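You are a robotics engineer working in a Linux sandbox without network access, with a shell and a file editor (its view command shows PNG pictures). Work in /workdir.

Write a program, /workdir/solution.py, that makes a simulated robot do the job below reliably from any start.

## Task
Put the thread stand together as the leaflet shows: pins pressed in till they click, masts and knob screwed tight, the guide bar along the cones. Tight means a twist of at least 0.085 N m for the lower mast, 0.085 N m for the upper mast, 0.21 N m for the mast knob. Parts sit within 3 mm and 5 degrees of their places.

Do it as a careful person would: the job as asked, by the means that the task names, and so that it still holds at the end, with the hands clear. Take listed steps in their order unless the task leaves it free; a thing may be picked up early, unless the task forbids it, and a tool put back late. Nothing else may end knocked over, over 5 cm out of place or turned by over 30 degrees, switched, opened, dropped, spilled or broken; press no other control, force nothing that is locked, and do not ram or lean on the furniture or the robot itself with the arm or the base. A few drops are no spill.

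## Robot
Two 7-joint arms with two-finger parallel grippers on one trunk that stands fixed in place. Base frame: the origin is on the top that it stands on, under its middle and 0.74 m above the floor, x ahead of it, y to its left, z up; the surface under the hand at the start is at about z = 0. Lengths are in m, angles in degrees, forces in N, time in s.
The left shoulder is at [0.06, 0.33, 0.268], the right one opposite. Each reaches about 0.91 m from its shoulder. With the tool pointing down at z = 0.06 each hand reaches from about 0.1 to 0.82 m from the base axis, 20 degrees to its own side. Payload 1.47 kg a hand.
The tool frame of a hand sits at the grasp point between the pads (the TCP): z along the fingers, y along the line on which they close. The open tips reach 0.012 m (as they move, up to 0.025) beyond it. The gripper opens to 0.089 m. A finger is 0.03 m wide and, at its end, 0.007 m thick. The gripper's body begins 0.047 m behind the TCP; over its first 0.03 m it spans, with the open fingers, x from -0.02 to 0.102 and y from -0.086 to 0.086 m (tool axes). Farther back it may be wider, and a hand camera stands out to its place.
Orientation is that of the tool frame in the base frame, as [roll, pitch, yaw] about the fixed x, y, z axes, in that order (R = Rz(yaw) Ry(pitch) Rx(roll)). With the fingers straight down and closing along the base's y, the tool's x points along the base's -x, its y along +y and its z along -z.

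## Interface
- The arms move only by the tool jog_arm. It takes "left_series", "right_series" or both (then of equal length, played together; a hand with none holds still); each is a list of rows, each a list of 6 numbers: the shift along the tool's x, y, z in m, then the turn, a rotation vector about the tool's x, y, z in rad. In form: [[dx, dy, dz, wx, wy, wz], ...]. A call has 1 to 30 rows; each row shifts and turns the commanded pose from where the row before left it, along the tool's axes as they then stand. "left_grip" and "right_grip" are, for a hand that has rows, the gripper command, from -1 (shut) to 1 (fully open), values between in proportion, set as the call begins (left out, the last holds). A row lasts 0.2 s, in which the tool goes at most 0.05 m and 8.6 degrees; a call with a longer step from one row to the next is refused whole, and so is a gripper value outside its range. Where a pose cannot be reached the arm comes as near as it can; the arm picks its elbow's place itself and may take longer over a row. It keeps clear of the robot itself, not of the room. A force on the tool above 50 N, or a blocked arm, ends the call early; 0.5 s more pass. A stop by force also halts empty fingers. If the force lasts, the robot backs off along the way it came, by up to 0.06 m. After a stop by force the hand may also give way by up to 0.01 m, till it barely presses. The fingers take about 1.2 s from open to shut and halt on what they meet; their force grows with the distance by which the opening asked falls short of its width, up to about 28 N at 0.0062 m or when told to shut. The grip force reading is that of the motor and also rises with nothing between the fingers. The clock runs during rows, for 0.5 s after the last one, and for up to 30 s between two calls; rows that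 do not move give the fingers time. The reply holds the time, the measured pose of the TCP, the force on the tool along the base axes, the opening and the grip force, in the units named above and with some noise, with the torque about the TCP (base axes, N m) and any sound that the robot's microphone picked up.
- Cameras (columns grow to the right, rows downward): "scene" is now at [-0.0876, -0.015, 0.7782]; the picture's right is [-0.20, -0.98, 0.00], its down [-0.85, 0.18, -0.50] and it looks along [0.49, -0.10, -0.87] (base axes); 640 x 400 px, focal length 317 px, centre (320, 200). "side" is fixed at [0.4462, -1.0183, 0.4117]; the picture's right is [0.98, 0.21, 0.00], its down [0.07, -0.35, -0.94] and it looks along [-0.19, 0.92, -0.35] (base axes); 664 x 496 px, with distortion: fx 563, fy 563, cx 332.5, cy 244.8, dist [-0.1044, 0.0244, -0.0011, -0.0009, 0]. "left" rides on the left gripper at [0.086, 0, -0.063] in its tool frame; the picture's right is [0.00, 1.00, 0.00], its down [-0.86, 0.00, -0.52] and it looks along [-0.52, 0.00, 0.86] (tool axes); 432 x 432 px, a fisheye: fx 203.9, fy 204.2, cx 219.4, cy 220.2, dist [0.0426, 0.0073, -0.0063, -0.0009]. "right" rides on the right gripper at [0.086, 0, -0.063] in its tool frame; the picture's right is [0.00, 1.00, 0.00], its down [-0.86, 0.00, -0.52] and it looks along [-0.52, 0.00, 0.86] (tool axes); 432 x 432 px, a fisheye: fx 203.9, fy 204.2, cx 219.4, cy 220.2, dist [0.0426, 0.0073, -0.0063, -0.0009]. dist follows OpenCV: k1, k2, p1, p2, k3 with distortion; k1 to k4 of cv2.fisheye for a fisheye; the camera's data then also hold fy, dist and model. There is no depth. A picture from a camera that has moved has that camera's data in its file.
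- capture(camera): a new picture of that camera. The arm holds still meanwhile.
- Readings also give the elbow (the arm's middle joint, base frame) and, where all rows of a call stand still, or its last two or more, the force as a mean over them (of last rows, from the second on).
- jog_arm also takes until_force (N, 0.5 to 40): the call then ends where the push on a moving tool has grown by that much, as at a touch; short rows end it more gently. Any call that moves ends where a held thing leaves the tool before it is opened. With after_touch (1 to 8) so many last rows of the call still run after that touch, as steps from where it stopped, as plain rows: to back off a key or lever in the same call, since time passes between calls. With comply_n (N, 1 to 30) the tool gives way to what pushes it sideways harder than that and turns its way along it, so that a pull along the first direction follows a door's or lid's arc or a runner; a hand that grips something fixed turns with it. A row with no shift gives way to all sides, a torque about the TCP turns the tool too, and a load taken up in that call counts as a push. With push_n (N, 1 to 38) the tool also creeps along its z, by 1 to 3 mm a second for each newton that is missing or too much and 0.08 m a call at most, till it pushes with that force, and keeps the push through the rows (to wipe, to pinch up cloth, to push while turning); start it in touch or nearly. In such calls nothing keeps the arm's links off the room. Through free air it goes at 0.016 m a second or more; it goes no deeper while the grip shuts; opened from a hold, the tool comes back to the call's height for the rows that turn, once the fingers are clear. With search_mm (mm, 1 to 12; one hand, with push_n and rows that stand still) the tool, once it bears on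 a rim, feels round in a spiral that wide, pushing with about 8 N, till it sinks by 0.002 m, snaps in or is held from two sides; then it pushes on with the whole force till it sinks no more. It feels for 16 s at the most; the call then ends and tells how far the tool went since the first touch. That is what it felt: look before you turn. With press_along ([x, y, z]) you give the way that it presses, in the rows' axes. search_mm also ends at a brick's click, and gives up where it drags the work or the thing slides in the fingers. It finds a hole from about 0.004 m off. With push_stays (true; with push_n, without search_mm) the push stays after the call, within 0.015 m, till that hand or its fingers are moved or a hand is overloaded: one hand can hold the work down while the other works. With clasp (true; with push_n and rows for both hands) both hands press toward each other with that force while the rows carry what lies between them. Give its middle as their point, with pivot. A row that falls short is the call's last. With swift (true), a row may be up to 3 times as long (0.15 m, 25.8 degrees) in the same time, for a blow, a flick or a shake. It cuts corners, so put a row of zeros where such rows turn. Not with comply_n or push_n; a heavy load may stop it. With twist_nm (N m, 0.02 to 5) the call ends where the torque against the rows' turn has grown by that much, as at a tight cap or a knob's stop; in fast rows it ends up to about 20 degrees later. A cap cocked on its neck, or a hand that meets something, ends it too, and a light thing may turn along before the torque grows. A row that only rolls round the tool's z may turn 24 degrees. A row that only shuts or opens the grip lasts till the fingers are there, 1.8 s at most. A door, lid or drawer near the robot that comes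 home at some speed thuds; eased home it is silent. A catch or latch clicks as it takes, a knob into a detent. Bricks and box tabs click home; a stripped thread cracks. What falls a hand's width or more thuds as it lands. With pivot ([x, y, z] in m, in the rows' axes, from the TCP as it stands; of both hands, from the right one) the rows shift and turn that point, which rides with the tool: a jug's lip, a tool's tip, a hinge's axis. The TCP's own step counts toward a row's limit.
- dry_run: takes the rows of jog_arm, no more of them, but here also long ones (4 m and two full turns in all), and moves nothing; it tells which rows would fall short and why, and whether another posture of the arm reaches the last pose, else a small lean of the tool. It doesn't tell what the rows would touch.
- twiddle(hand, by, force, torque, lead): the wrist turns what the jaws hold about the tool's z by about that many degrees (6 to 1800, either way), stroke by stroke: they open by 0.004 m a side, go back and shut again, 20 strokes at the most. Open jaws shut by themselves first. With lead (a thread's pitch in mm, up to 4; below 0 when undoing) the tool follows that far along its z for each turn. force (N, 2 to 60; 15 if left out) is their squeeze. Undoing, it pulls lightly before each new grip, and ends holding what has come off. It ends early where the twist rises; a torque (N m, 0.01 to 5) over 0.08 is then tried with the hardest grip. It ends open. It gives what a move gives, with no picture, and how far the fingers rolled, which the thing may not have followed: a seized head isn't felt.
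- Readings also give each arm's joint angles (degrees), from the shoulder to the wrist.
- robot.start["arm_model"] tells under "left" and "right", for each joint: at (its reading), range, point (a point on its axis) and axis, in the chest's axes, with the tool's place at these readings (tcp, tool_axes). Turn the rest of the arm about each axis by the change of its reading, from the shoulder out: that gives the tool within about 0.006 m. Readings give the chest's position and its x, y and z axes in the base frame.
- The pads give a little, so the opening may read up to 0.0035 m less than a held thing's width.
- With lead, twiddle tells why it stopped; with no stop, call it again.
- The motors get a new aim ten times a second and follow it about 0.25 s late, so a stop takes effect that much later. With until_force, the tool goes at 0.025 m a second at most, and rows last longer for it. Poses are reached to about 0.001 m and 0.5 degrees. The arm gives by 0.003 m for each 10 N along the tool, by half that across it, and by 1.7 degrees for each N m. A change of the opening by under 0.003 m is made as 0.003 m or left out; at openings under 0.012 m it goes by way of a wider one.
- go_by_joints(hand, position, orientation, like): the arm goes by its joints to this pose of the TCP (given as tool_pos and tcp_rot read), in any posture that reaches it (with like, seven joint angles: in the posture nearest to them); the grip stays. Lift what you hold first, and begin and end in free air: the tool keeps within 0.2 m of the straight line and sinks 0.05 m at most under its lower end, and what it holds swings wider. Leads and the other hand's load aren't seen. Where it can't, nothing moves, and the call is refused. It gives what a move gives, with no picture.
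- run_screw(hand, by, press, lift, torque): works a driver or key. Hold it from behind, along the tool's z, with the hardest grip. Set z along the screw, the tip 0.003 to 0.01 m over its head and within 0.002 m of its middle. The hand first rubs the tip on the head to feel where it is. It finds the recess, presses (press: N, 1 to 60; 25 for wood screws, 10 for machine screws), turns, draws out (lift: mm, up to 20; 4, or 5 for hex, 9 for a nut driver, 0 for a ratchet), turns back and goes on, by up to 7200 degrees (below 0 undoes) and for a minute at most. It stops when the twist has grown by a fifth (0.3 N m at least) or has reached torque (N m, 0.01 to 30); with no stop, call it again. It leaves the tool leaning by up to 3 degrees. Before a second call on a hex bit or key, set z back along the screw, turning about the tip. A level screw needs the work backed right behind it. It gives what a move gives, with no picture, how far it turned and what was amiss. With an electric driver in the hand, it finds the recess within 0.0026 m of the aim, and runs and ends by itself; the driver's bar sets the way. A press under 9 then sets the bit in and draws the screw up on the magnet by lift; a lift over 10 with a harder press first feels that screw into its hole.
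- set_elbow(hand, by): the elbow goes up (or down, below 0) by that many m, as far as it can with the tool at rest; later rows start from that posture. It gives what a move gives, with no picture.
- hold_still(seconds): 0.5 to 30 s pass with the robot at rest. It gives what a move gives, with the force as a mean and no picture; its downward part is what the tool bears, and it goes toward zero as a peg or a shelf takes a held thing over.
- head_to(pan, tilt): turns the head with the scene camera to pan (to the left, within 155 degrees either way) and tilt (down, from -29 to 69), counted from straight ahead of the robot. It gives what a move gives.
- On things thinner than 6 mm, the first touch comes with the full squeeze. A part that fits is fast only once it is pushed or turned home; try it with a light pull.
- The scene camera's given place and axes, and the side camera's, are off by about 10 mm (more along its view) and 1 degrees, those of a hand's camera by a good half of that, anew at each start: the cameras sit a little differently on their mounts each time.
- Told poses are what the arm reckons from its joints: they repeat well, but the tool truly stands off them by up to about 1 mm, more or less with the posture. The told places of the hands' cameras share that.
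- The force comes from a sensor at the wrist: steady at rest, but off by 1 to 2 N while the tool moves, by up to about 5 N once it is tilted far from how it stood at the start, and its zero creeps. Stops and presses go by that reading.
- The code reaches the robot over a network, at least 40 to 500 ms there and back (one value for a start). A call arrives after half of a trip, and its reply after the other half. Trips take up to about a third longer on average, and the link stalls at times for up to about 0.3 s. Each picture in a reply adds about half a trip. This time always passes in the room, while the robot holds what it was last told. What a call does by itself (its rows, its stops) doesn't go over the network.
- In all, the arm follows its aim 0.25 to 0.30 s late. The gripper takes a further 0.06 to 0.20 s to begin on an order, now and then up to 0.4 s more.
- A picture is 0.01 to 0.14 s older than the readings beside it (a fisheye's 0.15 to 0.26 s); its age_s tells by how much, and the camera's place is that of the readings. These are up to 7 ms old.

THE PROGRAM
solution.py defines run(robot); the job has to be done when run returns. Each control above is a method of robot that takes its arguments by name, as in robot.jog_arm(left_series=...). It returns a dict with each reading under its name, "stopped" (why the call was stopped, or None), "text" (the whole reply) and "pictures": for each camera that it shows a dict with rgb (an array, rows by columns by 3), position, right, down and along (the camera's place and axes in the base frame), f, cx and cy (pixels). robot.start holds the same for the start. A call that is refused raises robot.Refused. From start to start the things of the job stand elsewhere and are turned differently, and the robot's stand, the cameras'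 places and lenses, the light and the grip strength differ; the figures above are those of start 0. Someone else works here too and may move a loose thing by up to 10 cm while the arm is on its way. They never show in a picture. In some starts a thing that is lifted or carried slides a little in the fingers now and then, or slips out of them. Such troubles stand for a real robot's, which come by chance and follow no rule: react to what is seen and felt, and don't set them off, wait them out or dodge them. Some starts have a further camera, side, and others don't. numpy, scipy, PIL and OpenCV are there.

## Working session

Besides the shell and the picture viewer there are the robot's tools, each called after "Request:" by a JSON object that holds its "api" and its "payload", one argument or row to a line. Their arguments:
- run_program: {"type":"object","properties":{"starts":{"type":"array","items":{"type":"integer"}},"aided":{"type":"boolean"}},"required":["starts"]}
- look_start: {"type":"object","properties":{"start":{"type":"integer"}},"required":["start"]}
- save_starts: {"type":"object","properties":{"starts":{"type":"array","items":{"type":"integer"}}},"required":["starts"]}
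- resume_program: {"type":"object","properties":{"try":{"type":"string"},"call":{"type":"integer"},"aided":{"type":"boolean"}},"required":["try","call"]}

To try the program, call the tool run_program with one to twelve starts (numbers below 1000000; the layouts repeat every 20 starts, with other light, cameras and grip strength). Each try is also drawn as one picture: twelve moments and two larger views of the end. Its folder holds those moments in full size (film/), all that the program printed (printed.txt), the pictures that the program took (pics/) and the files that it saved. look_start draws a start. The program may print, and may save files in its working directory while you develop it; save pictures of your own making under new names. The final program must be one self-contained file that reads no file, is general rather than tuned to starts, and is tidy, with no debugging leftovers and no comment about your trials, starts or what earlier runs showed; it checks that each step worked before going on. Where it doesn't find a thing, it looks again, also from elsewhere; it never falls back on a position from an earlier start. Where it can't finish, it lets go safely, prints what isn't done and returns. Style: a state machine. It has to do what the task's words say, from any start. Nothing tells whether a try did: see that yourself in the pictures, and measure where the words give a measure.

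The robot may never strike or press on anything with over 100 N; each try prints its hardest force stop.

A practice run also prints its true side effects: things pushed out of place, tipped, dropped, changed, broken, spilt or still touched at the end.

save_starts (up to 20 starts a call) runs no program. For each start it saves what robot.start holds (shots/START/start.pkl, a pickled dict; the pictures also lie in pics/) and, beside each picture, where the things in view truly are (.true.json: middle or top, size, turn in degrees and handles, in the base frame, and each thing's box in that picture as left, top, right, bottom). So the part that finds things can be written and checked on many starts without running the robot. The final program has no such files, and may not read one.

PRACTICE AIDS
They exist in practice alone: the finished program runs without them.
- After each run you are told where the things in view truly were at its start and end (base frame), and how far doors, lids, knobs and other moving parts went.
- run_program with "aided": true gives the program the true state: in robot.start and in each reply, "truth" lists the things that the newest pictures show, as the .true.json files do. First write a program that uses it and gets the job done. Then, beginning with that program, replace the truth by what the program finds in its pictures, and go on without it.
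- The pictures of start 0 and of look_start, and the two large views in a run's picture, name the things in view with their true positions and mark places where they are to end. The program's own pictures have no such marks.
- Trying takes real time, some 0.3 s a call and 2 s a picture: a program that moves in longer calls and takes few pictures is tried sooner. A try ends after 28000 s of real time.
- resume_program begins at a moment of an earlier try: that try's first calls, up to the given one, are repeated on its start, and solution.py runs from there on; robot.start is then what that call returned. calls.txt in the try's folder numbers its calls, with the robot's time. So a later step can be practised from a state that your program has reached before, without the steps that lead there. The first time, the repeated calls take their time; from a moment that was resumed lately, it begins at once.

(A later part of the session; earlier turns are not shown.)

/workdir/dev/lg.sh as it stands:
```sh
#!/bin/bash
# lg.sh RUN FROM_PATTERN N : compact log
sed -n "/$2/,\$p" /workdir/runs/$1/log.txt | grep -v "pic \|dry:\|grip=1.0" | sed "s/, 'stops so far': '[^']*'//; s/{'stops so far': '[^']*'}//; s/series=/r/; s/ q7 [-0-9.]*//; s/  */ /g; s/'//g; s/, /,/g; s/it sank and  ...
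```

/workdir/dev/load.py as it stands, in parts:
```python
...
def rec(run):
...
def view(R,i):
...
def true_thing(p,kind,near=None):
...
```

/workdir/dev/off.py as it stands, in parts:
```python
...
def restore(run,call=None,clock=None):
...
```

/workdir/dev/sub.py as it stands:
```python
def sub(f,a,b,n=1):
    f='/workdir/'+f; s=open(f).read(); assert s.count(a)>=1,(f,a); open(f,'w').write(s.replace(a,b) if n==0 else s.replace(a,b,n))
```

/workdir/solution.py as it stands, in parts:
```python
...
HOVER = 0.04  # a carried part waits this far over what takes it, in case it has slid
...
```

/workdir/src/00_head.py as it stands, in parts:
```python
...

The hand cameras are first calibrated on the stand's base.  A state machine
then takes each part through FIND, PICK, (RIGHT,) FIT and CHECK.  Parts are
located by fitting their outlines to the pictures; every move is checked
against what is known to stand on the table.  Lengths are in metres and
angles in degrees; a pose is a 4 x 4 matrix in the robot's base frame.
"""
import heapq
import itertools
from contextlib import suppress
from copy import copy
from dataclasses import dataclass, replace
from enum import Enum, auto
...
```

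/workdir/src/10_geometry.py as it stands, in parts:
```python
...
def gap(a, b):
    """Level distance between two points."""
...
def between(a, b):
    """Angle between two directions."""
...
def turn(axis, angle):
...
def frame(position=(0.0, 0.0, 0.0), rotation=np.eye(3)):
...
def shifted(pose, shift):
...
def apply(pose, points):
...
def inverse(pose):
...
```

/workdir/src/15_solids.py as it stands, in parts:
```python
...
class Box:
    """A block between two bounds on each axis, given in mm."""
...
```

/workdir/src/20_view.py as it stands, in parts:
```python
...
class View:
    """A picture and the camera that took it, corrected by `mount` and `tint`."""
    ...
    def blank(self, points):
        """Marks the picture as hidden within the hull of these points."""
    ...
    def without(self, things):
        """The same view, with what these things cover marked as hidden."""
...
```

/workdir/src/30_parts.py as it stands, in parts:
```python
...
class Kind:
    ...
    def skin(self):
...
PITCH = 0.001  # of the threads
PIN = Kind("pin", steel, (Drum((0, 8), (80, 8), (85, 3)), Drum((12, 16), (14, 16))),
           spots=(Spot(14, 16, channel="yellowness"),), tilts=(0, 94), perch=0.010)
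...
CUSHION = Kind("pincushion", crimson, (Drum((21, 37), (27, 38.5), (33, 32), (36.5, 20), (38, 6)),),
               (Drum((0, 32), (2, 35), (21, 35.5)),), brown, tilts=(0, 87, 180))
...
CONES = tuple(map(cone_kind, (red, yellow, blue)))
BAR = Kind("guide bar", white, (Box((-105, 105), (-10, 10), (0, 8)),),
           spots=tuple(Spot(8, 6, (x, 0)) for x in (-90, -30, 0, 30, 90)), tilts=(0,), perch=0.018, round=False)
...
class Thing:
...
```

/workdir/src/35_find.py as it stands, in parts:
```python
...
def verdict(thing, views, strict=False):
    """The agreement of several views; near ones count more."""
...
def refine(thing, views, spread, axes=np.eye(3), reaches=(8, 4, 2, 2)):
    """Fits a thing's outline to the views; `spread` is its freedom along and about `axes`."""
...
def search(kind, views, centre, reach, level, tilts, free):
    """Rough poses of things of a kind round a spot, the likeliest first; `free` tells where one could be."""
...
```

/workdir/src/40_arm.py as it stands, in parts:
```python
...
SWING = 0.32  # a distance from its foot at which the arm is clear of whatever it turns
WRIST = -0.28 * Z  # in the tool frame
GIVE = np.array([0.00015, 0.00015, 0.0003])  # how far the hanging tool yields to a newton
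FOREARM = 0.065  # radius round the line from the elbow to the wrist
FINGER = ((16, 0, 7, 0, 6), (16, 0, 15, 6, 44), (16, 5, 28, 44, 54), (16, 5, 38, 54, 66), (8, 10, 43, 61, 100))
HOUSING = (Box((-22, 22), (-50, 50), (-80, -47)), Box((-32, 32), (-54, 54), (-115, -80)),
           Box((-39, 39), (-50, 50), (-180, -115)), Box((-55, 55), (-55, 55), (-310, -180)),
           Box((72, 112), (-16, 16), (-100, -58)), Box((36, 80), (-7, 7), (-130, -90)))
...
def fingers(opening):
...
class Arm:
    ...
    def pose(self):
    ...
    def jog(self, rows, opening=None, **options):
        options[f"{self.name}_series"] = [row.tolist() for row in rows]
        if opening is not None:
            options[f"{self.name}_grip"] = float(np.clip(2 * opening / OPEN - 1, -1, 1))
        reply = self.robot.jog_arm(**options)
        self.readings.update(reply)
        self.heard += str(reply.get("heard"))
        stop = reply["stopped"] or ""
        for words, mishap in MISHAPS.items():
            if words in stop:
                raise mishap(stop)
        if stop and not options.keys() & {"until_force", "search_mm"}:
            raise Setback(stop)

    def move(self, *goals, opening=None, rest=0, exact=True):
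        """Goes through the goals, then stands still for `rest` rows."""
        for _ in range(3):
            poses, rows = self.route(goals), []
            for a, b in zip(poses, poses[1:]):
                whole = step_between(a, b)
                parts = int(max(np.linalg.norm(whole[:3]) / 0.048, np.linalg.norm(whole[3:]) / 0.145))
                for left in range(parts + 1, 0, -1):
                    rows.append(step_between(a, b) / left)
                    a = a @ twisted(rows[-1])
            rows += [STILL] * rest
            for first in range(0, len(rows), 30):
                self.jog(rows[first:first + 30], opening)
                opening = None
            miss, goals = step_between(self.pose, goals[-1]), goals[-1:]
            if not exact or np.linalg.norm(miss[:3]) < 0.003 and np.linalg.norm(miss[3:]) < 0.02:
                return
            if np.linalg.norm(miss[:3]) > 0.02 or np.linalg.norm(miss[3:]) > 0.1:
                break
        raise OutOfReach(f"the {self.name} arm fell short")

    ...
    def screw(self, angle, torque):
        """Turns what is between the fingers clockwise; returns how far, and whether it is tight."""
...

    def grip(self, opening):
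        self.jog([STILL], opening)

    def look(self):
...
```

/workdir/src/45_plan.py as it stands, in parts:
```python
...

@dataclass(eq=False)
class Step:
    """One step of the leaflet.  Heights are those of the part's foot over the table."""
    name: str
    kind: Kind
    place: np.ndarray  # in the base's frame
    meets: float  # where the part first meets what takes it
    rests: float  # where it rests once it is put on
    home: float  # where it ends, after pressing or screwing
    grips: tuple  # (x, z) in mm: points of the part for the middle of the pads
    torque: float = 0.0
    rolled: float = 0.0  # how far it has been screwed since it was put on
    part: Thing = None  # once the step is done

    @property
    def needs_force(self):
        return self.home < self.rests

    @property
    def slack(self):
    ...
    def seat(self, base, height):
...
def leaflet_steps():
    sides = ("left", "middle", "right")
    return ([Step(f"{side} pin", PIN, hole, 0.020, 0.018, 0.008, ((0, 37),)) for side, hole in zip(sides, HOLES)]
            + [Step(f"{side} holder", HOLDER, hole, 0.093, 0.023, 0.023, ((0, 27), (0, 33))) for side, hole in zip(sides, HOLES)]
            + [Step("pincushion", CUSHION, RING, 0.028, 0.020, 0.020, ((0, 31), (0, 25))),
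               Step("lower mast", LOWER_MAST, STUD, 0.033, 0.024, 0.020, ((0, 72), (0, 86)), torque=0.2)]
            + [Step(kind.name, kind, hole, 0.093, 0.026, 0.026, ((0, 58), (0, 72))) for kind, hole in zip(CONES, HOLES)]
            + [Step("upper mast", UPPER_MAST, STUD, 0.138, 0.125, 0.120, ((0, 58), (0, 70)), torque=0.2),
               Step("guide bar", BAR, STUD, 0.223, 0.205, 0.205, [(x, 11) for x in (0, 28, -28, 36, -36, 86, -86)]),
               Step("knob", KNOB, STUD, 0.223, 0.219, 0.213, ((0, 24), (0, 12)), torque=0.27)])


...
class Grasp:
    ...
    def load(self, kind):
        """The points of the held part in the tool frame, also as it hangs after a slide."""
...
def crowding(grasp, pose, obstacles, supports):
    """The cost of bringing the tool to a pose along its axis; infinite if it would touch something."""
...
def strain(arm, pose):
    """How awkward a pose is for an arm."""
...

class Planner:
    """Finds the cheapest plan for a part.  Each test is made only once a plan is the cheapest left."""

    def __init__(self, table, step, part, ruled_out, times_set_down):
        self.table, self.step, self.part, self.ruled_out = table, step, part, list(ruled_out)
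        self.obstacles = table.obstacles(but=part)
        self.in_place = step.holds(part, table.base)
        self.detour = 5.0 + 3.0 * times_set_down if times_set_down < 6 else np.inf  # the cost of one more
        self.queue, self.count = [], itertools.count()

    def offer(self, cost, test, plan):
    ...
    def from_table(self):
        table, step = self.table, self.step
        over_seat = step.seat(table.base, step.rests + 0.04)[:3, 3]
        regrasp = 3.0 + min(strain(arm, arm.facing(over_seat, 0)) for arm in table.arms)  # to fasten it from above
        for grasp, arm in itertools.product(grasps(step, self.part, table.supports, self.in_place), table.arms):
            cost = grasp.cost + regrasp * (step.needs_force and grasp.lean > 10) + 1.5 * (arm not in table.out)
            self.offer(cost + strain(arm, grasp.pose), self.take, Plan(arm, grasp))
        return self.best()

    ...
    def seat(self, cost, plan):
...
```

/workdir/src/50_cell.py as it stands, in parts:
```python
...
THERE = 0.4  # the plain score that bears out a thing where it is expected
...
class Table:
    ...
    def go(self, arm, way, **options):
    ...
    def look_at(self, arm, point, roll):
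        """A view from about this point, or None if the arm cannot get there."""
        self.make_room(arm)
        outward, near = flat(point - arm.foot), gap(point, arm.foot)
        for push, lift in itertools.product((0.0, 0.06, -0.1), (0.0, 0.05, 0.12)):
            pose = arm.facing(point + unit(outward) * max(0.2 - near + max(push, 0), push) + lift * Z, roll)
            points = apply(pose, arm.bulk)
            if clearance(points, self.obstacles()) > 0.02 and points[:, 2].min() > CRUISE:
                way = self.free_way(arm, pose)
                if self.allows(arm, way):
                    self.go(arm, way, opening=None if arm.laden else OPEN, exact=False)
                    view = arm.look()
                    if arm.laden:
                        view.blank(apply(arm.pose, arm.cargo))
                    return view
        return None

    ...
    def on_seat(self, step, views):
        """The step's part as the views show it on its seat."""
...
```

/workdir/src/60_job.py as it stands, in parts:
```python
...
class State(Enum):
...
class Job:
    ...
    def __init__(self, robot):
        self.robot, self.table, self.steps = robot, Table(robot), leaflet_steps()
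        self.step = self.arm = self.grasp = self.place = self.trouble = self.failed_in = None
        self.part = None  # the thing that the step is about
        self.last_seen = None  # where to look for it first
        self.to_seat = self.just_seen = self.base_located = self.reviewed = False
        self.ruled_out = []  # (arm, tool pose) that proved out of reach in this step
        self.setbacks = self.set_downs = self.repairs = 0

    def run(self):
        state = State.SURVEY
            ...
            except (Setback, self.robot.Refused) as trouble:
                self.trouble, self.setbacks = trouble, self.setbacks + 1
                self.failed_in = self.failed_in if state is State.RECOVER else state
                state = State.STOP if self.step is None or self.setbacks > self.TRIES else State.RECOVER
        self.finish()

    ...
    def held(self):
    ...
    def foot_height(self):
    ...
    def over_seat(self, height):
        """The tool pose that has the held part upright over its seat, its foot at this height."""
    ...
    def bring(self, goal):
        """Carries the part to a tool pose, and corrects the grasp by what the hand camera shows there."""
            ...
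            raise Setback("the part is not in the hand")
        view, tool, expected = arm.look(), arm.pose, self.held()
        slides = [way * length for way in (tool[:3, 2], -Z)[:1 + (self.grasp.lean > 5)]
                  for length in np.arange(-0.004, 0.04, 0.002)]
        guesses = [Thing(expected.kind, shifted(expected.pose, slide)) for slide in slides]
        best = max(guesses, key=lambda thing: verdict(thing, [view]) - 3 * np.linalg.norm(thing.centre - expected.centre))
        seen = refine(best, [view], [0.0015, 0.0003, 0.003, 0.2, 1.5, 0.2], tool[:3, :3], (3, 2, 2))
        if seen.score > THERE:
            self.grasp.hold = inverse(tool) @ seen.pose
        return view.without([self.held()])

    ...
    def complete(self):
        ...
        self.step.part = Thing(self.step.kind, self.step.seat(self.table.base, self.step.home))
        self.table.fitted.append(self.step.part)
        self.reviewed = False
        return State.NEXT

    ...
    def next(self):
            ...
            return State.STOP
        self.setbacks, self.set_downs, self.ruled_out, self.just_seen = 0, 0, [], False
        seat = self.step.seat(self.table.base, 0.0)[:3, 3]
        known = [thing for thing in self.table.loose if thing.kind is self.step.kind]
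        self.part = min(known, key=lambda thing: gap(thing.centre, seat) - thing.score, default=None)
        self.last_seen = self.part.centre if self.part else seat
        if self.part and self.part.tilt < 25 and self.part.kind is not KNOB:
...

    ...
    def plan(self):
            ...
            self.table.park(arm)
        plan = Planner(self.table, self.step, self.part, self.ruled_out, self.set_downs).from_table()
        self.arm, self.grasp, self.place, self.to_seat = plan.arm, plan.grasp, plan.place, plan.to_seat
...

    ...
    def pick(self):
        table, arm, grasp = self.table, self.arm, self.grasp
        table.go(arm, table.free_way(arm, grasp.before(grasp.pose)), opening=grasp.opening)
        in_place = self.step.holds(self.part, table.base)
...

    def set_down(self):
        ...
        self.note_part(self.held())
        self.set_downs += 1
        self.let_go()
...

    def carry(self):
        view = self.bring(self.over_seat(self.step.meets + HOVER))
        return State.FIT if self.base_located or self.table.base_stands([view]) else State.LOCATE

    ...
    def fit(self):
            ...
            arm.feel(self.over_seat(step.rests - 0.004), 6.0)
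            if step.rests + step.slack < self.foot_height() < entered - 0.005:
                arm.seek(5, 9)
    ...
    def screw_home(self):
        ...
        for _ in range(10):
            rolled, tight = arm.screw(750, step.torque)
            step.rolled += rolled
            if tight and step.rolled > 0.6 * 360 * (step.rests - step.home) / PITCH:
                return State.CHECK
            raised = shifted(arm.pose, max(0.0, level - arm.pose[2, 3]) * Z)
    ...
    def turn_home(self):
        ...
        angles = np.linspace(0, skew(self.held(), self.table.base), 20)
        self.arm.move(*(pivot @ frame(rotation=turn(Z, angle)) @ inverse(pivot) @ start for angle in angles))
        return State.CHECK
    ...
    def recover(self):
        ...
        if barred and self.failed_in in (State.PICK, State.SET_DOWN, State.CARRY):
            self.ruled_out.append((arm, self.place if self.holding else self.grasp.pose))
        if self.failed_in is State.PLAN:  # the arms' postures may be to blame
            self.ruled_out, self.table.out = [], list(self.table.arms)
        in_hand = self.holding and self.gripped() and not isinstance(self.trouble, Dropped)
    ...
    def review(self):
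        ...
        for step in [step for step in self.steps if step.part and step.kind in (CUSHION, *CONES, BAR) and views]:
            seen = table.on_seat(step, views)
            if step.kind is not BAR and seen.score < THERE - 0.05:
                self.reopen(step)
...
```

```bash
cd /workdir && cat dev/plans.py | head -30; for r in 027_start12 027_start6 026_start6 026_start12 025_start1 025_start15 024_start7; do echo $r; grep -A14 "PLAN right pin" runs/$r/log.txt | grep "PLAN right pin\| plan " | cut -c1-100 | head -4; done; dev/lg.sh 027_start12 "FASTEN right pin" 9 130
```

```text
exec(open('/workdir/dev/off.py').read())
def show(job,n=6,limit=400):
    T=job.table; print('part',job.part.kind.name,job.part.centre,'top bearing',round(bearing(job.part.pose[:3,2])),'tilt',round(job.part.tilt),'base',T.base[:2,3],round(bearing(T.base[:3,0])))
    pl=Planner(T,job.step,job.part,[],*ARGS); seen={}
    real=pl.reach
    def reach(cost,plan):
        tilt=between((plan.place@plan.grasp.hold)[:3,2],Z); key='seat' if plan.to_seat else 'up' if tilt<20 else 'lying'
        if len(seen.setdefault(key,[]))<n:
            ok=real(cost,plan); a=plan.arm
            seen[key].append(1); print('%-5s %5.1f ok %d %-5s lean %3.0f slant %2.0f->%2.0f roll %4.0f->%4.0f strain %.1f->%.1f crowd %.1f->%.1f at %s'%(key,cost,ok,a.name,plan.grasp.lean,between(plan.grasp.pose[:3,2],-Z),between(plan.place[:3,2],-Z),a.roll(plan.grasp.pose),a.roll(plan.place),strain(a,plan.grasp.pose),strain(a,plan.place),crowding(plan.grasp,plan.grasp.pose,pl.obstacles,T.supports),crowding(plan.grasp,plan.place,pl.obstacles,T.supports),plan.place[:2,3]))
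        return False
    pl.reach=reach
    try: pl.from_table()
    except Setback: pass
ARGS=(0,)
if __name__=='__main__':
    job,R=restore(sys.argv[1],clock=float(sys.argv[2])); show(job,int(sys.argv[3]) if len(sys.argv)>3 else 4)
027_start12
 212.0 PLAN right pin call 103
 216.1   plan right lean 0 slant 0 roll 3->2 w 8.0 cost 0.00 cpu 0.6
 363.8 PLAN right pin call 183
 377.5   plan right lean 0 slant 0 roll 64->62 w 8.0 cost 0.00 cpu 0.6
027_start6
 213.7 PLAN right pin call 102
 218.2   plan left lean 0 slant 0 roll 56->57 w 8.0 cost 0.00 cpu 0.9
026_start6
 217.4 PLAN right pin call 103
 217.4   plan right lean 0 slant 0 roll 34->29 w 8.0 cost 0.00 cpu 0.4
026_start12
 231.0 PLAN right pin call 106
 239.7   plan right lean 0 slant 0 roll -56->-58 w 8.0 cost 0.00 cpu 0.5
025_start1
 239.3 PLAN right pin call 100
 244.2   plan right lean 0 slant 0 roll 2->-5 w 8.0 cost 0.00 cpu 0.6
025_start15
 220.7 PLAN right pin call 100
 220.7   plan right lean 0 slant 0 roll 58->56 w 8.0 cost 0.00 cpu 0.3
024_start7
 273.8 PLAN right pin call 106
 280.9   plan right lean 0 slant 0 roll -60->-64 w 8.0 cost 0.00 cpu 0.5
 247.9 FASTEN right pin call 116
 249.4 jog r r4 -> [244.7,-242.2,57.4] F [-3.8,-3.2,9.8] w 0.0082 foot 13.2
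 250.9 jog r r4 -> [244.8,-242.2,57.4] F [-3.8,-3.0,9.9] w 0.0082 foot 13.2
 252.4 jog r r4 -> [244.8,-242.2,57.4] F [-3.6,-2.9,9.7] w 0.0082 foot 13.2
 253.9 jog r r4 -> [244.8,-242.2,57.4] F [-3.4,-2.6,9.5] w 0.0082 foot 13.2
 255.4 jog r r4 -> [244.8,-242.2,57.4] F [-3.4,-3.1,9.4] w 0.0082 foot 13.2
 256.9 jog r r4 -> [244.8,-242.2,57.4] F [-3.3,-2.7,9.4] w 0.0082 foot 13.2
 258.4 jog r r4 -> [244.9,-242.2,57.4] F [-3.6,-2.8,9.5] w 0.0082 foot 13.2
 259.9 jog r r4 -> [244.9,-242.2,57.4] F [-3.3,-2.5,9.2] w 0.0082 foot 13.2
```

```bash
cd /workdir && cat dev/off.py | head -40; for a in "027_start12 212" "026_start6 217.4" "025_start1 239.3" "025_start15 220.7" "024_start7 273.8"; do python - $a <<'E'
import sys
exec(open('/workdir/dev/off.py').read())
job,R=restore(sys.argv[1],clock=float(sys.argv[2])); T=job.table
pl=Planner(T,job.step,job.part,[],0); seen={}
def reach(cost,plan):
    a=plan.arm
    if plan.to_seat and a.name not in seen:
        seen[a.name]=1; print(sys.argv[1],a.name,'%.1f'%cost,'out',a in T.out,'strain %.1f->%.1f crowd %.1f->%.1f'%(strain(a,plan.grasp.pose),strain(a,plan.place),crowding(plan.grasp,plan.grasp.pose,pl.obstacles,T.supports),crowding(plan.grasp,plan.place,pl.obstacles,T.supports)),'r %.3f'%gap(plan.place[:3,3],a.foot),'z %.3f'%plan.place[2,3])
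    return len(seen)==2
pl.reach=reach; pl.from_table()
E
done
```

```text
exec(open('/workdir/dev/load.py').read())
class Fake:
    class Refused(Exception): pass
    def __init__(s,R): s.start=dict(R['start'])
    def dry_run(s,**k): return dict(text='every row is in reach')
def restore(run,call=None,clock=None):
    R=pickle.load(open(f'/workdir/runs/{run}/rec.pkl','rb'))
    if clock is not None: call=max(k for k,c in R['ck'].items() if c['readings']['clock']<=clock)
    c=R['ck'][call]; job=Job(Fake(R)); T=job.table; T.arms[0].readings.update(c['readings'])
    K = {k.name: k for k in (PIN, HOLDER, CUSHION, LOWER_MAST, UPPER_MAST, *CONES, BAR, KNOB, RACK, RESTS)}
    T.base = c['base']; T.leaflet = Thing(EASEL, c['leaflet']); T.boards = [Thing(k, b[1]) for k, b in zip((PIN_BOARD, CONE_BOARD), c['boards'])]
    T.racks, T.loose = ([Thing(K[n], p, sc) for n, p, sc in c[key]] for key in ('racks', 'loose')); T.out = [a for a in T.arms if a.name in c['out']]
    for st, d in zip(job.steps, c['done']):
        if d: st.part = Thing(st.kind, st.seat(T.base, st.home)); T.fitted.append(st.part)
    job.step=next(s for s in job.steps if not s.part); T.make_room=lambda arm:None
    p=next((p for p in R['pics'] if p['clock']>c['readings']['clock'] and p['state']=='pick'),None)
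    if p is not None:
        part=Thing(job.step.kind,p['part']); T.loose=[t for t in T.loose if not (t.kind is part.kind and gap(t.centre,part.centre)<.03)]; job.note_part(part)
    return job,R
027_start12 right 2.6 out True strain 0.6->1.3 crowd 0.8->0.0 r 0.205 z 0.062
027_start12 left 5.7 out False strain 0.0->3.5 crowd 0.8->0.0 r 0.601 z 0.062
026_start6 right 5.9 out True strain 0.2->4.9 crowd 0.8->0.0 r 0.187 z 0.062
026_start6 left 7.0 out False strain 0.0->4.7 crowd 0.8->0.0 r 0.591 z 0.062
025_start1 left 7.9 out False strain 0.0->5.6 crowd 0.8->0.0 r 0.559 z 0.062
025_start1 right 10.1 out True strain 0.6->8.8 crowd 0.8->0.0 r 0.175 z 0.062
025_start15 right 1.3 out True strain 0.3->0.2 crowd 0.8->0.0 r 0.217 z 0.062
025_start15 left 5.3 out False strain 0.0->3.0 crowd 0.8->0.0 r 0.642 z 0.062
024_start7 left 3.9 out True strain 0.0->3.2 crowd 0.8->0.0 r 0.576 z 0.062
024_start7 right 4.0 out False strain 0.7->1.0 crowd 0.8->0.0 r 0.207 z 0.062
```

```bash
cd /workdir && python - <<'E'
import pickle,re
for r in "027_start12 027_start6 026_start6 026_start12 025_start1 025_start15 024_start7".split():
    R=pickle.load(open(f'runs/{r}/rec.pkl','rb')); L=open(f'runs/{r}/log.txt').read().split('\n')
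    for i,l in enumerate(L):
        if 'FASTEN right pin' in l:
            j=next(k for k in range(i+1,len(L)) if re.search(r'CHECK|SETBACK',L[k])); t=float(L[j].split()[0])
            J=[x for x in R['joints'] if x[0]<=t+.05][-1]; arm=L[j-1].split()[2]
            print(r,t,arm,J[1 if arm=='l' else 2],L[j][7:30],re.search(r'-> (\[.*?\])',L[j-1]).group(1),j-i)
E
```

```text
027_start12 274.9 r [11.2, -40.5, 23.9, 181.0, 24.7, 38.9, -16.8]   SETBACK the pin did n [244.7, -242.3, 57.3] 19
027_start12 329.8 r [11.8, -39.4, 23.6, 181.0, 24.0, 37.7, -15.7]   SETBACK the pin did n [245.5, -241.7, 55.2] 19
027_start12 509.7 r [12.8, -38.6, 22.3, 181.1, 22.4, 36.9, -44.4]   SETBACK the pin did n [245.3, -241.1, 53.9] 19
027_start12 568.4 r [13.3, -39.2, 22.1, 180.8, 20.9, 37.8, -42.8]   SETBACK the pin did n [244.8, -241.3, 56.0] 19
027_start12 670.4 r [11.3, -39.5, 23.8, 181.1, 25.2, 37.7, -17.3]   SETBACK the pin did n [245.0, -242.2, 54.8] 19
027_start12 896.6 r [47.3, -40.3, -38.6, 180.8, -38.8, 38.2, -39.4] CHECK right pin call 43 [244.7, -242.4, 48.1] 9
027_start6 263.5 l [46.4, 41.6, 33.7, 95.3, -27.2, 52.8, 73.9] CHECK right pin call 12 [222.8, -238.4, 51.8] 8
026_start6 255.4 r [65.9, -60.4, -61.8, 180.6, -62.4, 59.9, 9.0] CHECK right pin call 12 [223.7, -238.4, 49.0] 9
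026_start12 277.9 r [10.8, -35.9, 24.1, 180.3, 24.0, 35.8, 43.6] CHECK right pin call 12 [246.1, -241.9, 49.2] 8
025_start1 308.8 r [85.1, -87.0, -74.9, 180.8, -75.1, 87.2, 49.1] CHECK right pin call 12 [191.1, -214.1, 50.9] 2
025_start15 256.4 r [12.3, -33.5, 3.0, 180.4, 3.0, 31.8, -57.4] CHECK right pin call 11 [268.9, -277.5, 51.5] 5
024_start7 330.1 r [17.6, -35.0, 25.7, 179.7, 23.7, 35.7, 50.3] CHECK right pin call 12 [233.9, -217.5, 48.6] 8
```

```bash
cd /workdir && cat > /tmp/hr2.py <<'E'
import pickle,numpy as np
np.set_printoptions(precision=0,suppress=True,linewidth=200)
res=pickle.load(open('/tmp/heldres.pk','rb')); n=np.linalg.norm
for m in (-9,0,.1,.15,.2):
    bad=[]
    for run,i,k,lean,ts,o in res:
        c=o[0] if o[0][0]+o[0][1]-m>o[1][0]+o[1][1] else o[1]
        e=n(c[3]) if c[0]>.4 else n(ts)
        if e>4: bad.append('%s/%s#%d %s %.0f'%(run[1:3],run[9:],i,k[:5],e))
    print(m,len(bad),bad)
E
python /tmp/hr2.py; grep -n "def without" -A12 src/20_view.py; grep -n "def blank" -A10 src/20_view.py
cat > /tmp/rv.py <<'E'
exec(open('/workdir/dev/off.py').read())
for run in sorted(glob.glob('runs/027_*')):
    run=run[5:]; job,_=restore(run,clock=1e9 if 0 else 600); R=rec(run); T=job.table
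    idx=[i for i,p in enumerate(R['pics']) if p['state']=='review'][-3:]; V=[view(R,i) for i in idx]; T.base=R['pics'][idx[0]]['base']
    bar=Thing(BAR,job.steps[-2].seat(T.base,.205)); W=[v.without([bar]) for v in V]
    print(run,[('%.2f>%.2f'%(T.on_seat(s,V).score,T.on_seat(s,W).score)) for s in job.steps if s.kind in (CUSHION,*CONES)])
E
python /tmp/rv.py
```

```text
-9 15 ['23/0#149 yello 4', '23/11#20 pin 4', '23/15#20 pin 13', '25/0#66 guide 35', '25/15#37 holde 5', '25/15#38 holde 4', '26/6#32 holde 13', '27/30#63 guide 6', '27/30#67 guide 6', '27/6#32 holde 13', '27/6#36 holde 13', '27/6#37 holde 13', '27/6#42 holde 13', '27/6#46 holde 14', '27/6#47 holde 13']
0 15 ['23/0#149 yello 4', '23/11#20 pin 4', '23/15#20 pin 13', '25/0#66 guide 35', '25/15#37 holde 5', '25/15#38 holde 4', '26/6#32 holde 13', '27/30#63 guide 6', '27/30#67 guide 6', '27/6#32 holde 13', '27/6#36 holde 13', '27/6#37 holde 13', '27/6#42 holde 13', '27/6#46 holde 14', '27/6#47 holde 13']
0.1 12 ['23/11#20 pin 4', '23/15#20 pin 13', '23/4#55 red c 4', '25/0#66 guide 35', '25/15#37 holde 5', '25/15#38 holde 4', '27/30#63 guide 6', '27/30#67 guide 6', '27/6#36 holde 13', '27/6#37 holde 13', '27/6#46 holde 14', '27/6#47 holde 13']
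0.15 12 ['23/11#20 pin 4', '23/15#20 pin 13', '23/4#55 red c 4', '25/0#66 guide 35', '25/15#37 holde 5', '25/15#38 holde 4', '27/30#63 guide 6', '27/30#67 guide 6', '27/6#36 holde 13', '27/6#37 holde 13', '27/6#46 holde 14', '27/6#47 holde 13']
0.2 12 ['23/11#20 pin 4', '23/15#20 pin 13', '23/4#55 red c 4', '25/0#66 guide 35', '25/15#37 holde 5', '25/15#38 holde 4', '27/30#63 guide 6', '27/30#67 guide 6', '27/6#36 holde 13', '27/6#37 holde 13', '27/6#46 holde 14', '27/6#47 holde 13']
54:    def without(self, things):
55-        """The same view, with what these things cover marked as hidden."""
56-        view = copy(self)
57-        view.clear = self.clear.copy()
58-        for thing in things:
59-            view.blank(apply(thing.pose, thing.kind.corners))
60-        return view
61-
62-
63-def sample(image, pixels):
64-    """Reads an image between its pixels; zero outside of it."""
65-    listed = pixels.reshape(-1, 2).astype(np.float32)
66-    width = 1024
48:    def blank(self, points):
49-        """Marks the picture as hidden within the hull of these points."""
50-        hull = cv2.convexHull(self.project(points).round().astype(np.int32))
51-        cv2.fillConvexPoly(self.clear, hull, 0.0)
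52-        cv2.polylines(self.clear, [hull], True, 0.0, 5)
53-
54-    def without(self, things):
55-        """The same view, with what these things cover marked as hidden."""
56-        view = copy(self)
57-        view.clear = self.clear.copy()
58-        for thing in things:
027_start12 ['0.36>0.56', '0.89>0.89', '0.78>0.78', '0.90>0.89']
027_start13 ['0.26>0.54', '0.88>0.88', '0.79>0.78', '0.92>0.93']
027_start14 ['0.57>0.77', '0.89>0.91', '0.76>0.76', '0.81>0.85']
027_start18 ['0.26>0.61', '0.79>0.79', '0.76>0.76', '0.83>0.83']
027_start20 ['0.31>0.68', '0.75>0.77', '0.74>0.72', '0.87>0.86']
027_start29 ['0.64>0.80', '0.88>0.92', '0.93>0.94', '0.78>0.83']
027_start30 ['0.30>0.86', '0.87>0.87', '0.83>0.83', '0.88>0.88']
027_start6 ['0.35>0.65', '0.95>0.94', '0.85>0.83', '0.90>0.95']
```

```bash
cd /workdir && python - <<'E'
exec(open('dev/sub.py').read())
J='src/60_job.py'; P='src/45_plan.py'; A='src/40_arm.py'
sub(J,'''        view, tool, expected = arm.look(), arm.pose, self.held()
        slides = [way * length for way in (tool[:3, 2], -Z)[:1 + (self.grasp.lean > 5)]
                  for length in np.arange(-0.004, 0.04, 0.002)]
        guesses = [Thing(expected.kind, shifted(expected.pose, slide)) for slide in slides]
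        best = max(guesses, key=lambda thing: verdict(thing, [view]) - 3 * np.linalg.norm(thing.centre - expected.centre))
        seen = refine(best, [view], [0.0015, 0.0003, 0.003, 0.2, 1.5, 0.2], tool[:3, :3], (3, 2, 2))
        if seen.score > THERE:
            self.grasp.hold = inverse(tool) @ seen.pose
''','''        view = arm.look()
        seen = in_fingers(self.held(), arm.pose, view)
        if seen.score > THERE:
            self.grasp.hold = inverse(arm.pose) @ seen.pose
''')
open('src/35_find.py','a').write('''

def in_fingers(expected, tool, view):
    """A held thing as the hand camera shows it, for it may have slid or, if it is long, swung."""
    ways = (tool[:3, 2], -Z)[:1 + (between(tool[:3, 2], -Z) > 5)]
    poses = [shifted(expected.pose, way * length) for way in ways for length in np.arange(-0.004, 0.04, 0.002)]
    if not expected.kind.round:
        poses += [turned_about(tool @ frame(0.018 * Z), Y, angle) @ expected.pose for angle in range(-30, 31)]
    slipped = max((Thing(expected.kind, pose) for pose in poses),
                  key=lambda thing: verdict(thing, [view]) - 3 * np.linalg.norm(thing.centre - expected.centre))
    kept, slipped = (refine(thing, [view], [0.0015, 0.0003, 0.003, 0.2, 1.5, 0.2], tool[:3, :3], (3, 2, 2))
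                     for thing in (expected, slipped))
    return max(kept, slipped, key=lambda thing: thing.score + verdict(thing, [view], strict=True) + 0.15 * (thing is kept))
''')
sub(J,"pivot @ frame(rotation=turn(Z, angle)) @ inverse(pivot) @ start for","turned_about(pivot, Z, angle) @ start for")
E
cat src/10_geometry.py
```

```text
# ---------------------------------------------------------------- geometry

X, Y, Z = np.eye(3)
DOWN = np.diag([1.0, -1.0, -1.0])  # fingers down, hand camera on the +x side


def unit(v):
    return v / (np.linalg.norm(v, axis=-1, keepdims=True) + 1e-12)


def wrap(angle):
    return (angle + 180.0) % 360.0 - 180.0


def bearing(v):
    return float(np.degrees(np.arctan2(v[1], v[0])))


def heading(angle):
    return np.array([np.cos(np.radians(angle)), np.sin(np.radians(angle)), 0.0])


def flat(v):
    return np.array([v[0], v[1], 0.0])


def gap(a, b):
    """Level distance between two points."""
    return float(np.hypot(a[0] - b[0], a[1] - b[1]))


def between(a, b):
    """Angle between two directions."""
    return float(np.degrees(np.arccos(np.clip(unit(a) @ unit(b), -1.0, 1.0))))


def turn(axis, angle):
    return Rotation.from_rotvec(unit(np.asarray(axis, float)) * np.radians(angle)).as_matrix()


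def swing(a, b):
    """The smallest rotation that takes direction a to direction b."""
    axis = np.cross(a, b)
    if np.linalg.norm(axis) < 1e-9:
        axis = np.cross(a, X if abs(a[0]) < 0.9 else Y)
    return turn(axis, between(a, b))


def frame(position=(0.0, 0.0, 0.0), rotation=np.eye(3)):
    pose = np.eye(4)
    pose[:3, :3], pose[:3, 3] = rotation, position
    return pose


def twisted(vector):
    """The pose given by a shift and a rotation vector."""
    return frame(vector[:3], Rotation.from_rotvec(vector[3:]).as_matrix())


def shifted(pose, shift):
    return frame(pose[:3, 3] + shift, pose[:3, :3])


def apply(pose, points):
    return np.asarray(points, float) @ pose[:3, :3].T + pose[:3, 3]


def inverse(pose):
    return frame(-pose[:3, :3].T @ pose[:3, 3], pose[:3, :3].T)


def tool_rotation(yaw, along=-Z):
    """The tool pointing `along`, its camera on the side given by yaw."""
    return swing(-Z, along) @ turn(Z, yaw) @ DOWN


def tool_yaw(rotation):
    return bearing((swing(rotation[:, 2], -Z) @ rotation)[:, 0])


def step_between(a, b):
    """The jog row that leads from tool pose a to tool pose b."""
    step = inverse(a) @ b
    return np.r_[step[:3, 3], Rotation.from_matrix(step[:3, :3]).as_rotvec()]
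```

```bash
cd /workdir && python - <<'E'
exec(open('dev/sub.py').read())
J='src/60_job.py'; P='src/45_plan.py'; A='src/40_arm.py'; G='src/10_geometry.py'
sub(G,'''def tool_rotation(''','''def turned_about(pose, axis, angle):
    """The motion that turns things about an axis of this pose."""
    return pose @ frame(rotation=turn(axis, angle)) @ inverse(pose)


def tool_rotation(''')
# nip
sub(A,'''{"until_force", "search_mm"}''','''{"until_force", "search_mm", "twist_nm"}''')
sub(A,'''    def grip(self, opening):''','''    def nip_up(self, torque):
        """Adds one slow stroke, as the quick ones can end by easing the threads back a little."""
        self.grip(0.0)
        self.jog([np.radians([0, 0, 0, 0, 0, 1])] * 15, twist_nm=torque)

    def grip(self, opening):''')
sub(P,"((0, 72), (0, 86)), torque=0.2)","((0, 72), (0, 86)), torque=0.085)")
sub(P,"((0, 58), (0, 70)), torque=0.2)","((0, 58), (0, 70)), torque=0.085)")
sub(P,"torque=0.27)","torque=0.21)")
sub(P,"    torque: float = 0.0\n","    torque: float = 0.0  # the least twist that counts as tight\n")
sub(P,"    grips: tuple  #","    grips: list  #")
import re
s=open(P).read()
for a,b in (("((0, 37),)","[(0, 37)]"),("((0, 27), (0, 33))","[(0, 27), (0, 33)]"),("((0, 31), (0, 25))","[(0, 31), (0, 25)]"),("((0, 72), (0, 86))","[(0, 72), (0, 86)]"),("((0, 58), (0, 72))","[(0, 58), (0, 72)]"),("((0, 58), (0, 70))","[(0, 58), (0, 70)]"),("((0, 24), (0, 12))","[(0, 24), (0, 12)]")): sub(P,a,b)
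sub(J,'''arm.screw(750, step.torque)
            step.rolled += rolled
            if tight and step.rolled > 0.6 * 360 * (step.rests - step.home) / PITCH:
''','''arm.screw(750, step.torque + 0.06)
            step.rolled += rolled
            if tight and step.rolled > 0.6 * 360 * (step.rests - step.home) / PITCH:
                arm.nip_up(step.torque + 0.1)
''')
# fit
sub(J,"if step.rests + step.slack < self.foot_height() < entered - 0.005:","if step.rests + step.slack < self.foot_height() < entered:")
# review
sub(J,'''            seen = table.on_seat(step, views)
            if step.kind is not BAR''','''            overhead = [thing for thing in table.fitted if thing.kind is BAR and thing is not step.part]
            seen = table.on_seat(step, [view.without(overhead) for view in views])
            if step.kind is not BAR''')
sub(J,'''        self.table.fitted.append(self.step.part)
        self.reviewed = False
''','''        self.table.fitted.append(self.step.part)
''')
sub(J,'''        table, arm, grasp = self.table, self.arm, self.grasp
        table.go(''','''        table, arm, grasp, self.reviewed = self.table, self.arm, self.grasp, False
        table.go(''')
# lessons
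sub('src/00_head.py',"from dataclasses import dataclass, replace","from dataclasses import dataclass, field, replace")
sub(P,'''class Planner:''','''@dataclass
class Lessons:
    """What has been learnt in the course of a step."""
    handicaps: dict  # the extra cost of using each arm
    ruled_out: list = field(default_factory=list)  # (arm, tool pose) that proved out of reach
    set_downs: int = 0
    setbacks: int = 0


class Planner:''')
sub(P,'''    def __init__(self, table, step, part, ruled_out, times_set_down):
        self.table, self.step, self.part, self.ruled_out = table, step, part, list(ruled_out)
''','''    def __init__(self, table, step, part, lessons):
        self.table, self.step, self.part = table, step, part
        self.handicaps, self.ruled_out = lessons.handicaps, list(lessons.ruled_out)
''')
sub(P,"5.0 + 3.0 * times_set_down if times_set_down < 6 else","5.0 + 3.0 * lessons.set_downs if lessons.set_downs < 6 else")
sub(P,"self.offer(cost + strain(arm, grasp.pose), self.take","self.offer(cost + self.handicaps[arm] + strain(arm, grasp.pose), self.take")
sub(J,'''        self.ruled_out = []  # (arm, tool pose) that proved out of reach in this step
        self.setbacks = self.set_downs = self.repairs = 0
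''','''        self.lessons, self.repairs = Lessons({}), 0
''')
sub(J,'''                self.trouble, self.setbacks = trouble, self.setbacks + 1
                self.failed_in = self.failed_in if state is State.RECOVER else state
                state = State.STOP if self.step is None or self.setbacks > self.TRIES else State.RECOVER''','''                self.trouble, self.failed_in = trouble, self.failed_in if state is State.RECOVER else state
                self.lessons.setbacks += 1
                state = State.STOP if self.step is None or self.lessons.setbacks > self.TRIES else State.RECOVER''')
sub(J,'''        self.setbacks, self.set_downs, self.ruled_out, self.just_seen = 0, 0, [], False
        seat = self.step.seat(self.table.base, 0.0)[:3, 3]
''','''        seat = self.step.seat(self.table.base, 0.0)[:3, 3]
        cramped = [arm for arm in self.table.arms if self.step.kind is PIN and gap(seat, arm.foot) < ELBOW_STOP]
        self.lessons, self.just_seen = Lessons({arm: 6.0 * (arm in cramped) for arm in self.table.arms}), False
''')
sub(J,"self.part, self.ruled_out, self.set_downs)","self.part, self.lessons)",0)
sub(J,"            self.ruled_out = []\n","            self.lessons.ruled_out = []\n")
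sub(J,"self.set_downs += 1","self.lessons.set_downs += 1")
sub(J,"            self.ruled_out.append((arm, self.place if self.holding else self.grasp.pose))\n","""            self.lessons.ruled_out.append((arm, self.place if self.holding else self.grasp.pose))
        if self.failed_in in (State.FIT, State.FASTEN) and not isinstance(self.trouble, Dropped):
            self.lessons.handicaps[arm] += 2.5
""")
sub(J,"self.ruled_out, self.table.out = [], list","self.lessons.ruled_out, self.table.out = [], list")
sub(A,"WRIST = -0.28 * Z","ELBOW_STOP = 0.212  # nearer to its foot, the arm is folded too tightly to press well\nWRIST = -0.28 * Z")
E
grep -n "self.ruled_out\|self.set_downs\|self.setbacks" src/60_job.py
sed -i 's/Planner(T,job.step,job.part,\[\],\*ARGS)/Planner(T,job.step,job.part,Lessons({a:0 for a in T.arms}))/' dev/plans.py
cat > /tmp/hb.py <<'E'
exec(open('/workdir/dev/load.py').read())
steps={s.name:s for s in leaflet_steps()}; out=[]
for f in sorted(glob.glob('/tmp/held*.pkl')):
    for run,i,p,cal in pickle.load(open(f,'rb')):
        kind=steps[p['step']].kind; tool=p['tool']; exp=Thing(kind,tool@p['hold'])
        if kind is not BAR: continue
        v=View(p,*cal[1:])
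        for box in fingers(p['opening']) + [HOUSING[0], Box((-22, 22), (-70, 70), (-80, -50))]: v.blank(apply(tool, box.skin(0.02)))
        t=true_thing(p,kind,exp.centre); s=in_fingers(exp,tool,v); tt=[x for x in p['truth'] if x['name']=='guide bar'][0]['tilt']
        out.append('%s/%s %.2f e%.0f(%.0f) t%.0f/%d'%(run[1:3],run[9:],s.score,1000*np.linalg.norm(s.centre-t.centre),1000*np.linalg.norm(exp.centre-t.centre),s.tilt,tt))
print(' | '.join(out))
E
python /tmp/hb.py
```

```text
23/11 0.95 e1(3) t1/0 | 23/15 0.89 e2(1) t0/0 | 23/2 0.94 e1(1) t1/0 | 23/3 0.92 e2(3) t1/1 | 23/4 0.91 e2(2) t0/0 | 23/7 0.80 e1(0) t0/0 | 25/0 0.67 e2(35) t24/24 | 25/0 0.92 e1(0) t1/179 | 25/1 0.86 e2(0) t0/0 | 25/15 0.88 e2(1) t0/0 | 25/19 0.79 e1(1) t0/0 | 25/5 1.01 e2(1) t1/0 | 26/0 0.72 e1(2) t0/0 | 26/17 0.85 e1(2) t0/0 | 26/8 0.95 e2(1) t1/0 | 26/9 0.90 e1(1) t0/0 | 27/12 1.01 e1(1) t0/0 | 27/13 0.88 e1(0) t0/0 | 27/14 0.91 e1(4) t0/1 | 27/18 0.70 e2(2) t0/0 | 27/20 0.86 e1(1) t0/0 | 27/29 0.92 e1(0) t0/0 | 27/30 0.44 e7(6) t30/26 | 27/30 0.53 e7(6) t28/25 | 27/30 0.98 e2(2) t1/2 | 27/6 0.91 e1(0) t0/0
```

```bash
cd /workdir && python - <<'E'
exec(open('dev/sub.py').read())
J='src/60_job.py'; A='src/40_arm.py'
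sub(J,'''        view = self.bring(self.over_seat(self.step.meets + HOVER))
        return''','''        for _ in range(3):
            view = self.bring(self.over_seat(self.step.meets + HOVER))
            if gap(self.held().pose[:3, 3], apply(self.table.base, self.step.place)) < 0.006:
                break
        return''')
sub('src/00_head.py','''The hand cameras are first calibrated on the stand's base.  A state machine
then takes each part through FIND, PICK, (RIGHT,) FIT and CHECK.  Parts are
located by fitting their outlines to the pictures; every move is checked
against what is known to stand on the table.  Lengths are in metres and
angles in degrees; a pose is a 4 x 4 matrix in the robot's base frame.
''','''The hand cameras are first calibrated on the stand's base.  A state machine
(Job, at the end of this file) then takes each part through FIND, PLAN, PICK,
CARRY, FIT, FASTEN and CHECK; whatever goes wrong leads to RECOVER.  Parts are
located by fitting their outlines to the pictures, and every move is checked
against what is known to stand on the table.

Lengths are in metres, but the shapes of things are given in millimetres.
Angles are in degrees.  A pose is a 4 x 4 matrix in the robot's base frame.
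''')
sub(A,"FINGER = (","# The blocks of a finger in mm: half the width, the span outward from the pad, the span back from the tip.\nFINGER = (")
E
dev/build.sh dev/spy.py; python -c "import ast;ast.parse(open('solution.py').read())"; cat dev/cfg.py; df -h /workdir | tail -1; du -sh runs
```

```text
2099 solution.py
_CFG.update(limit=2600)
/dev/vda        252G  5.9G   76G   8% /
4.2G	runs
```

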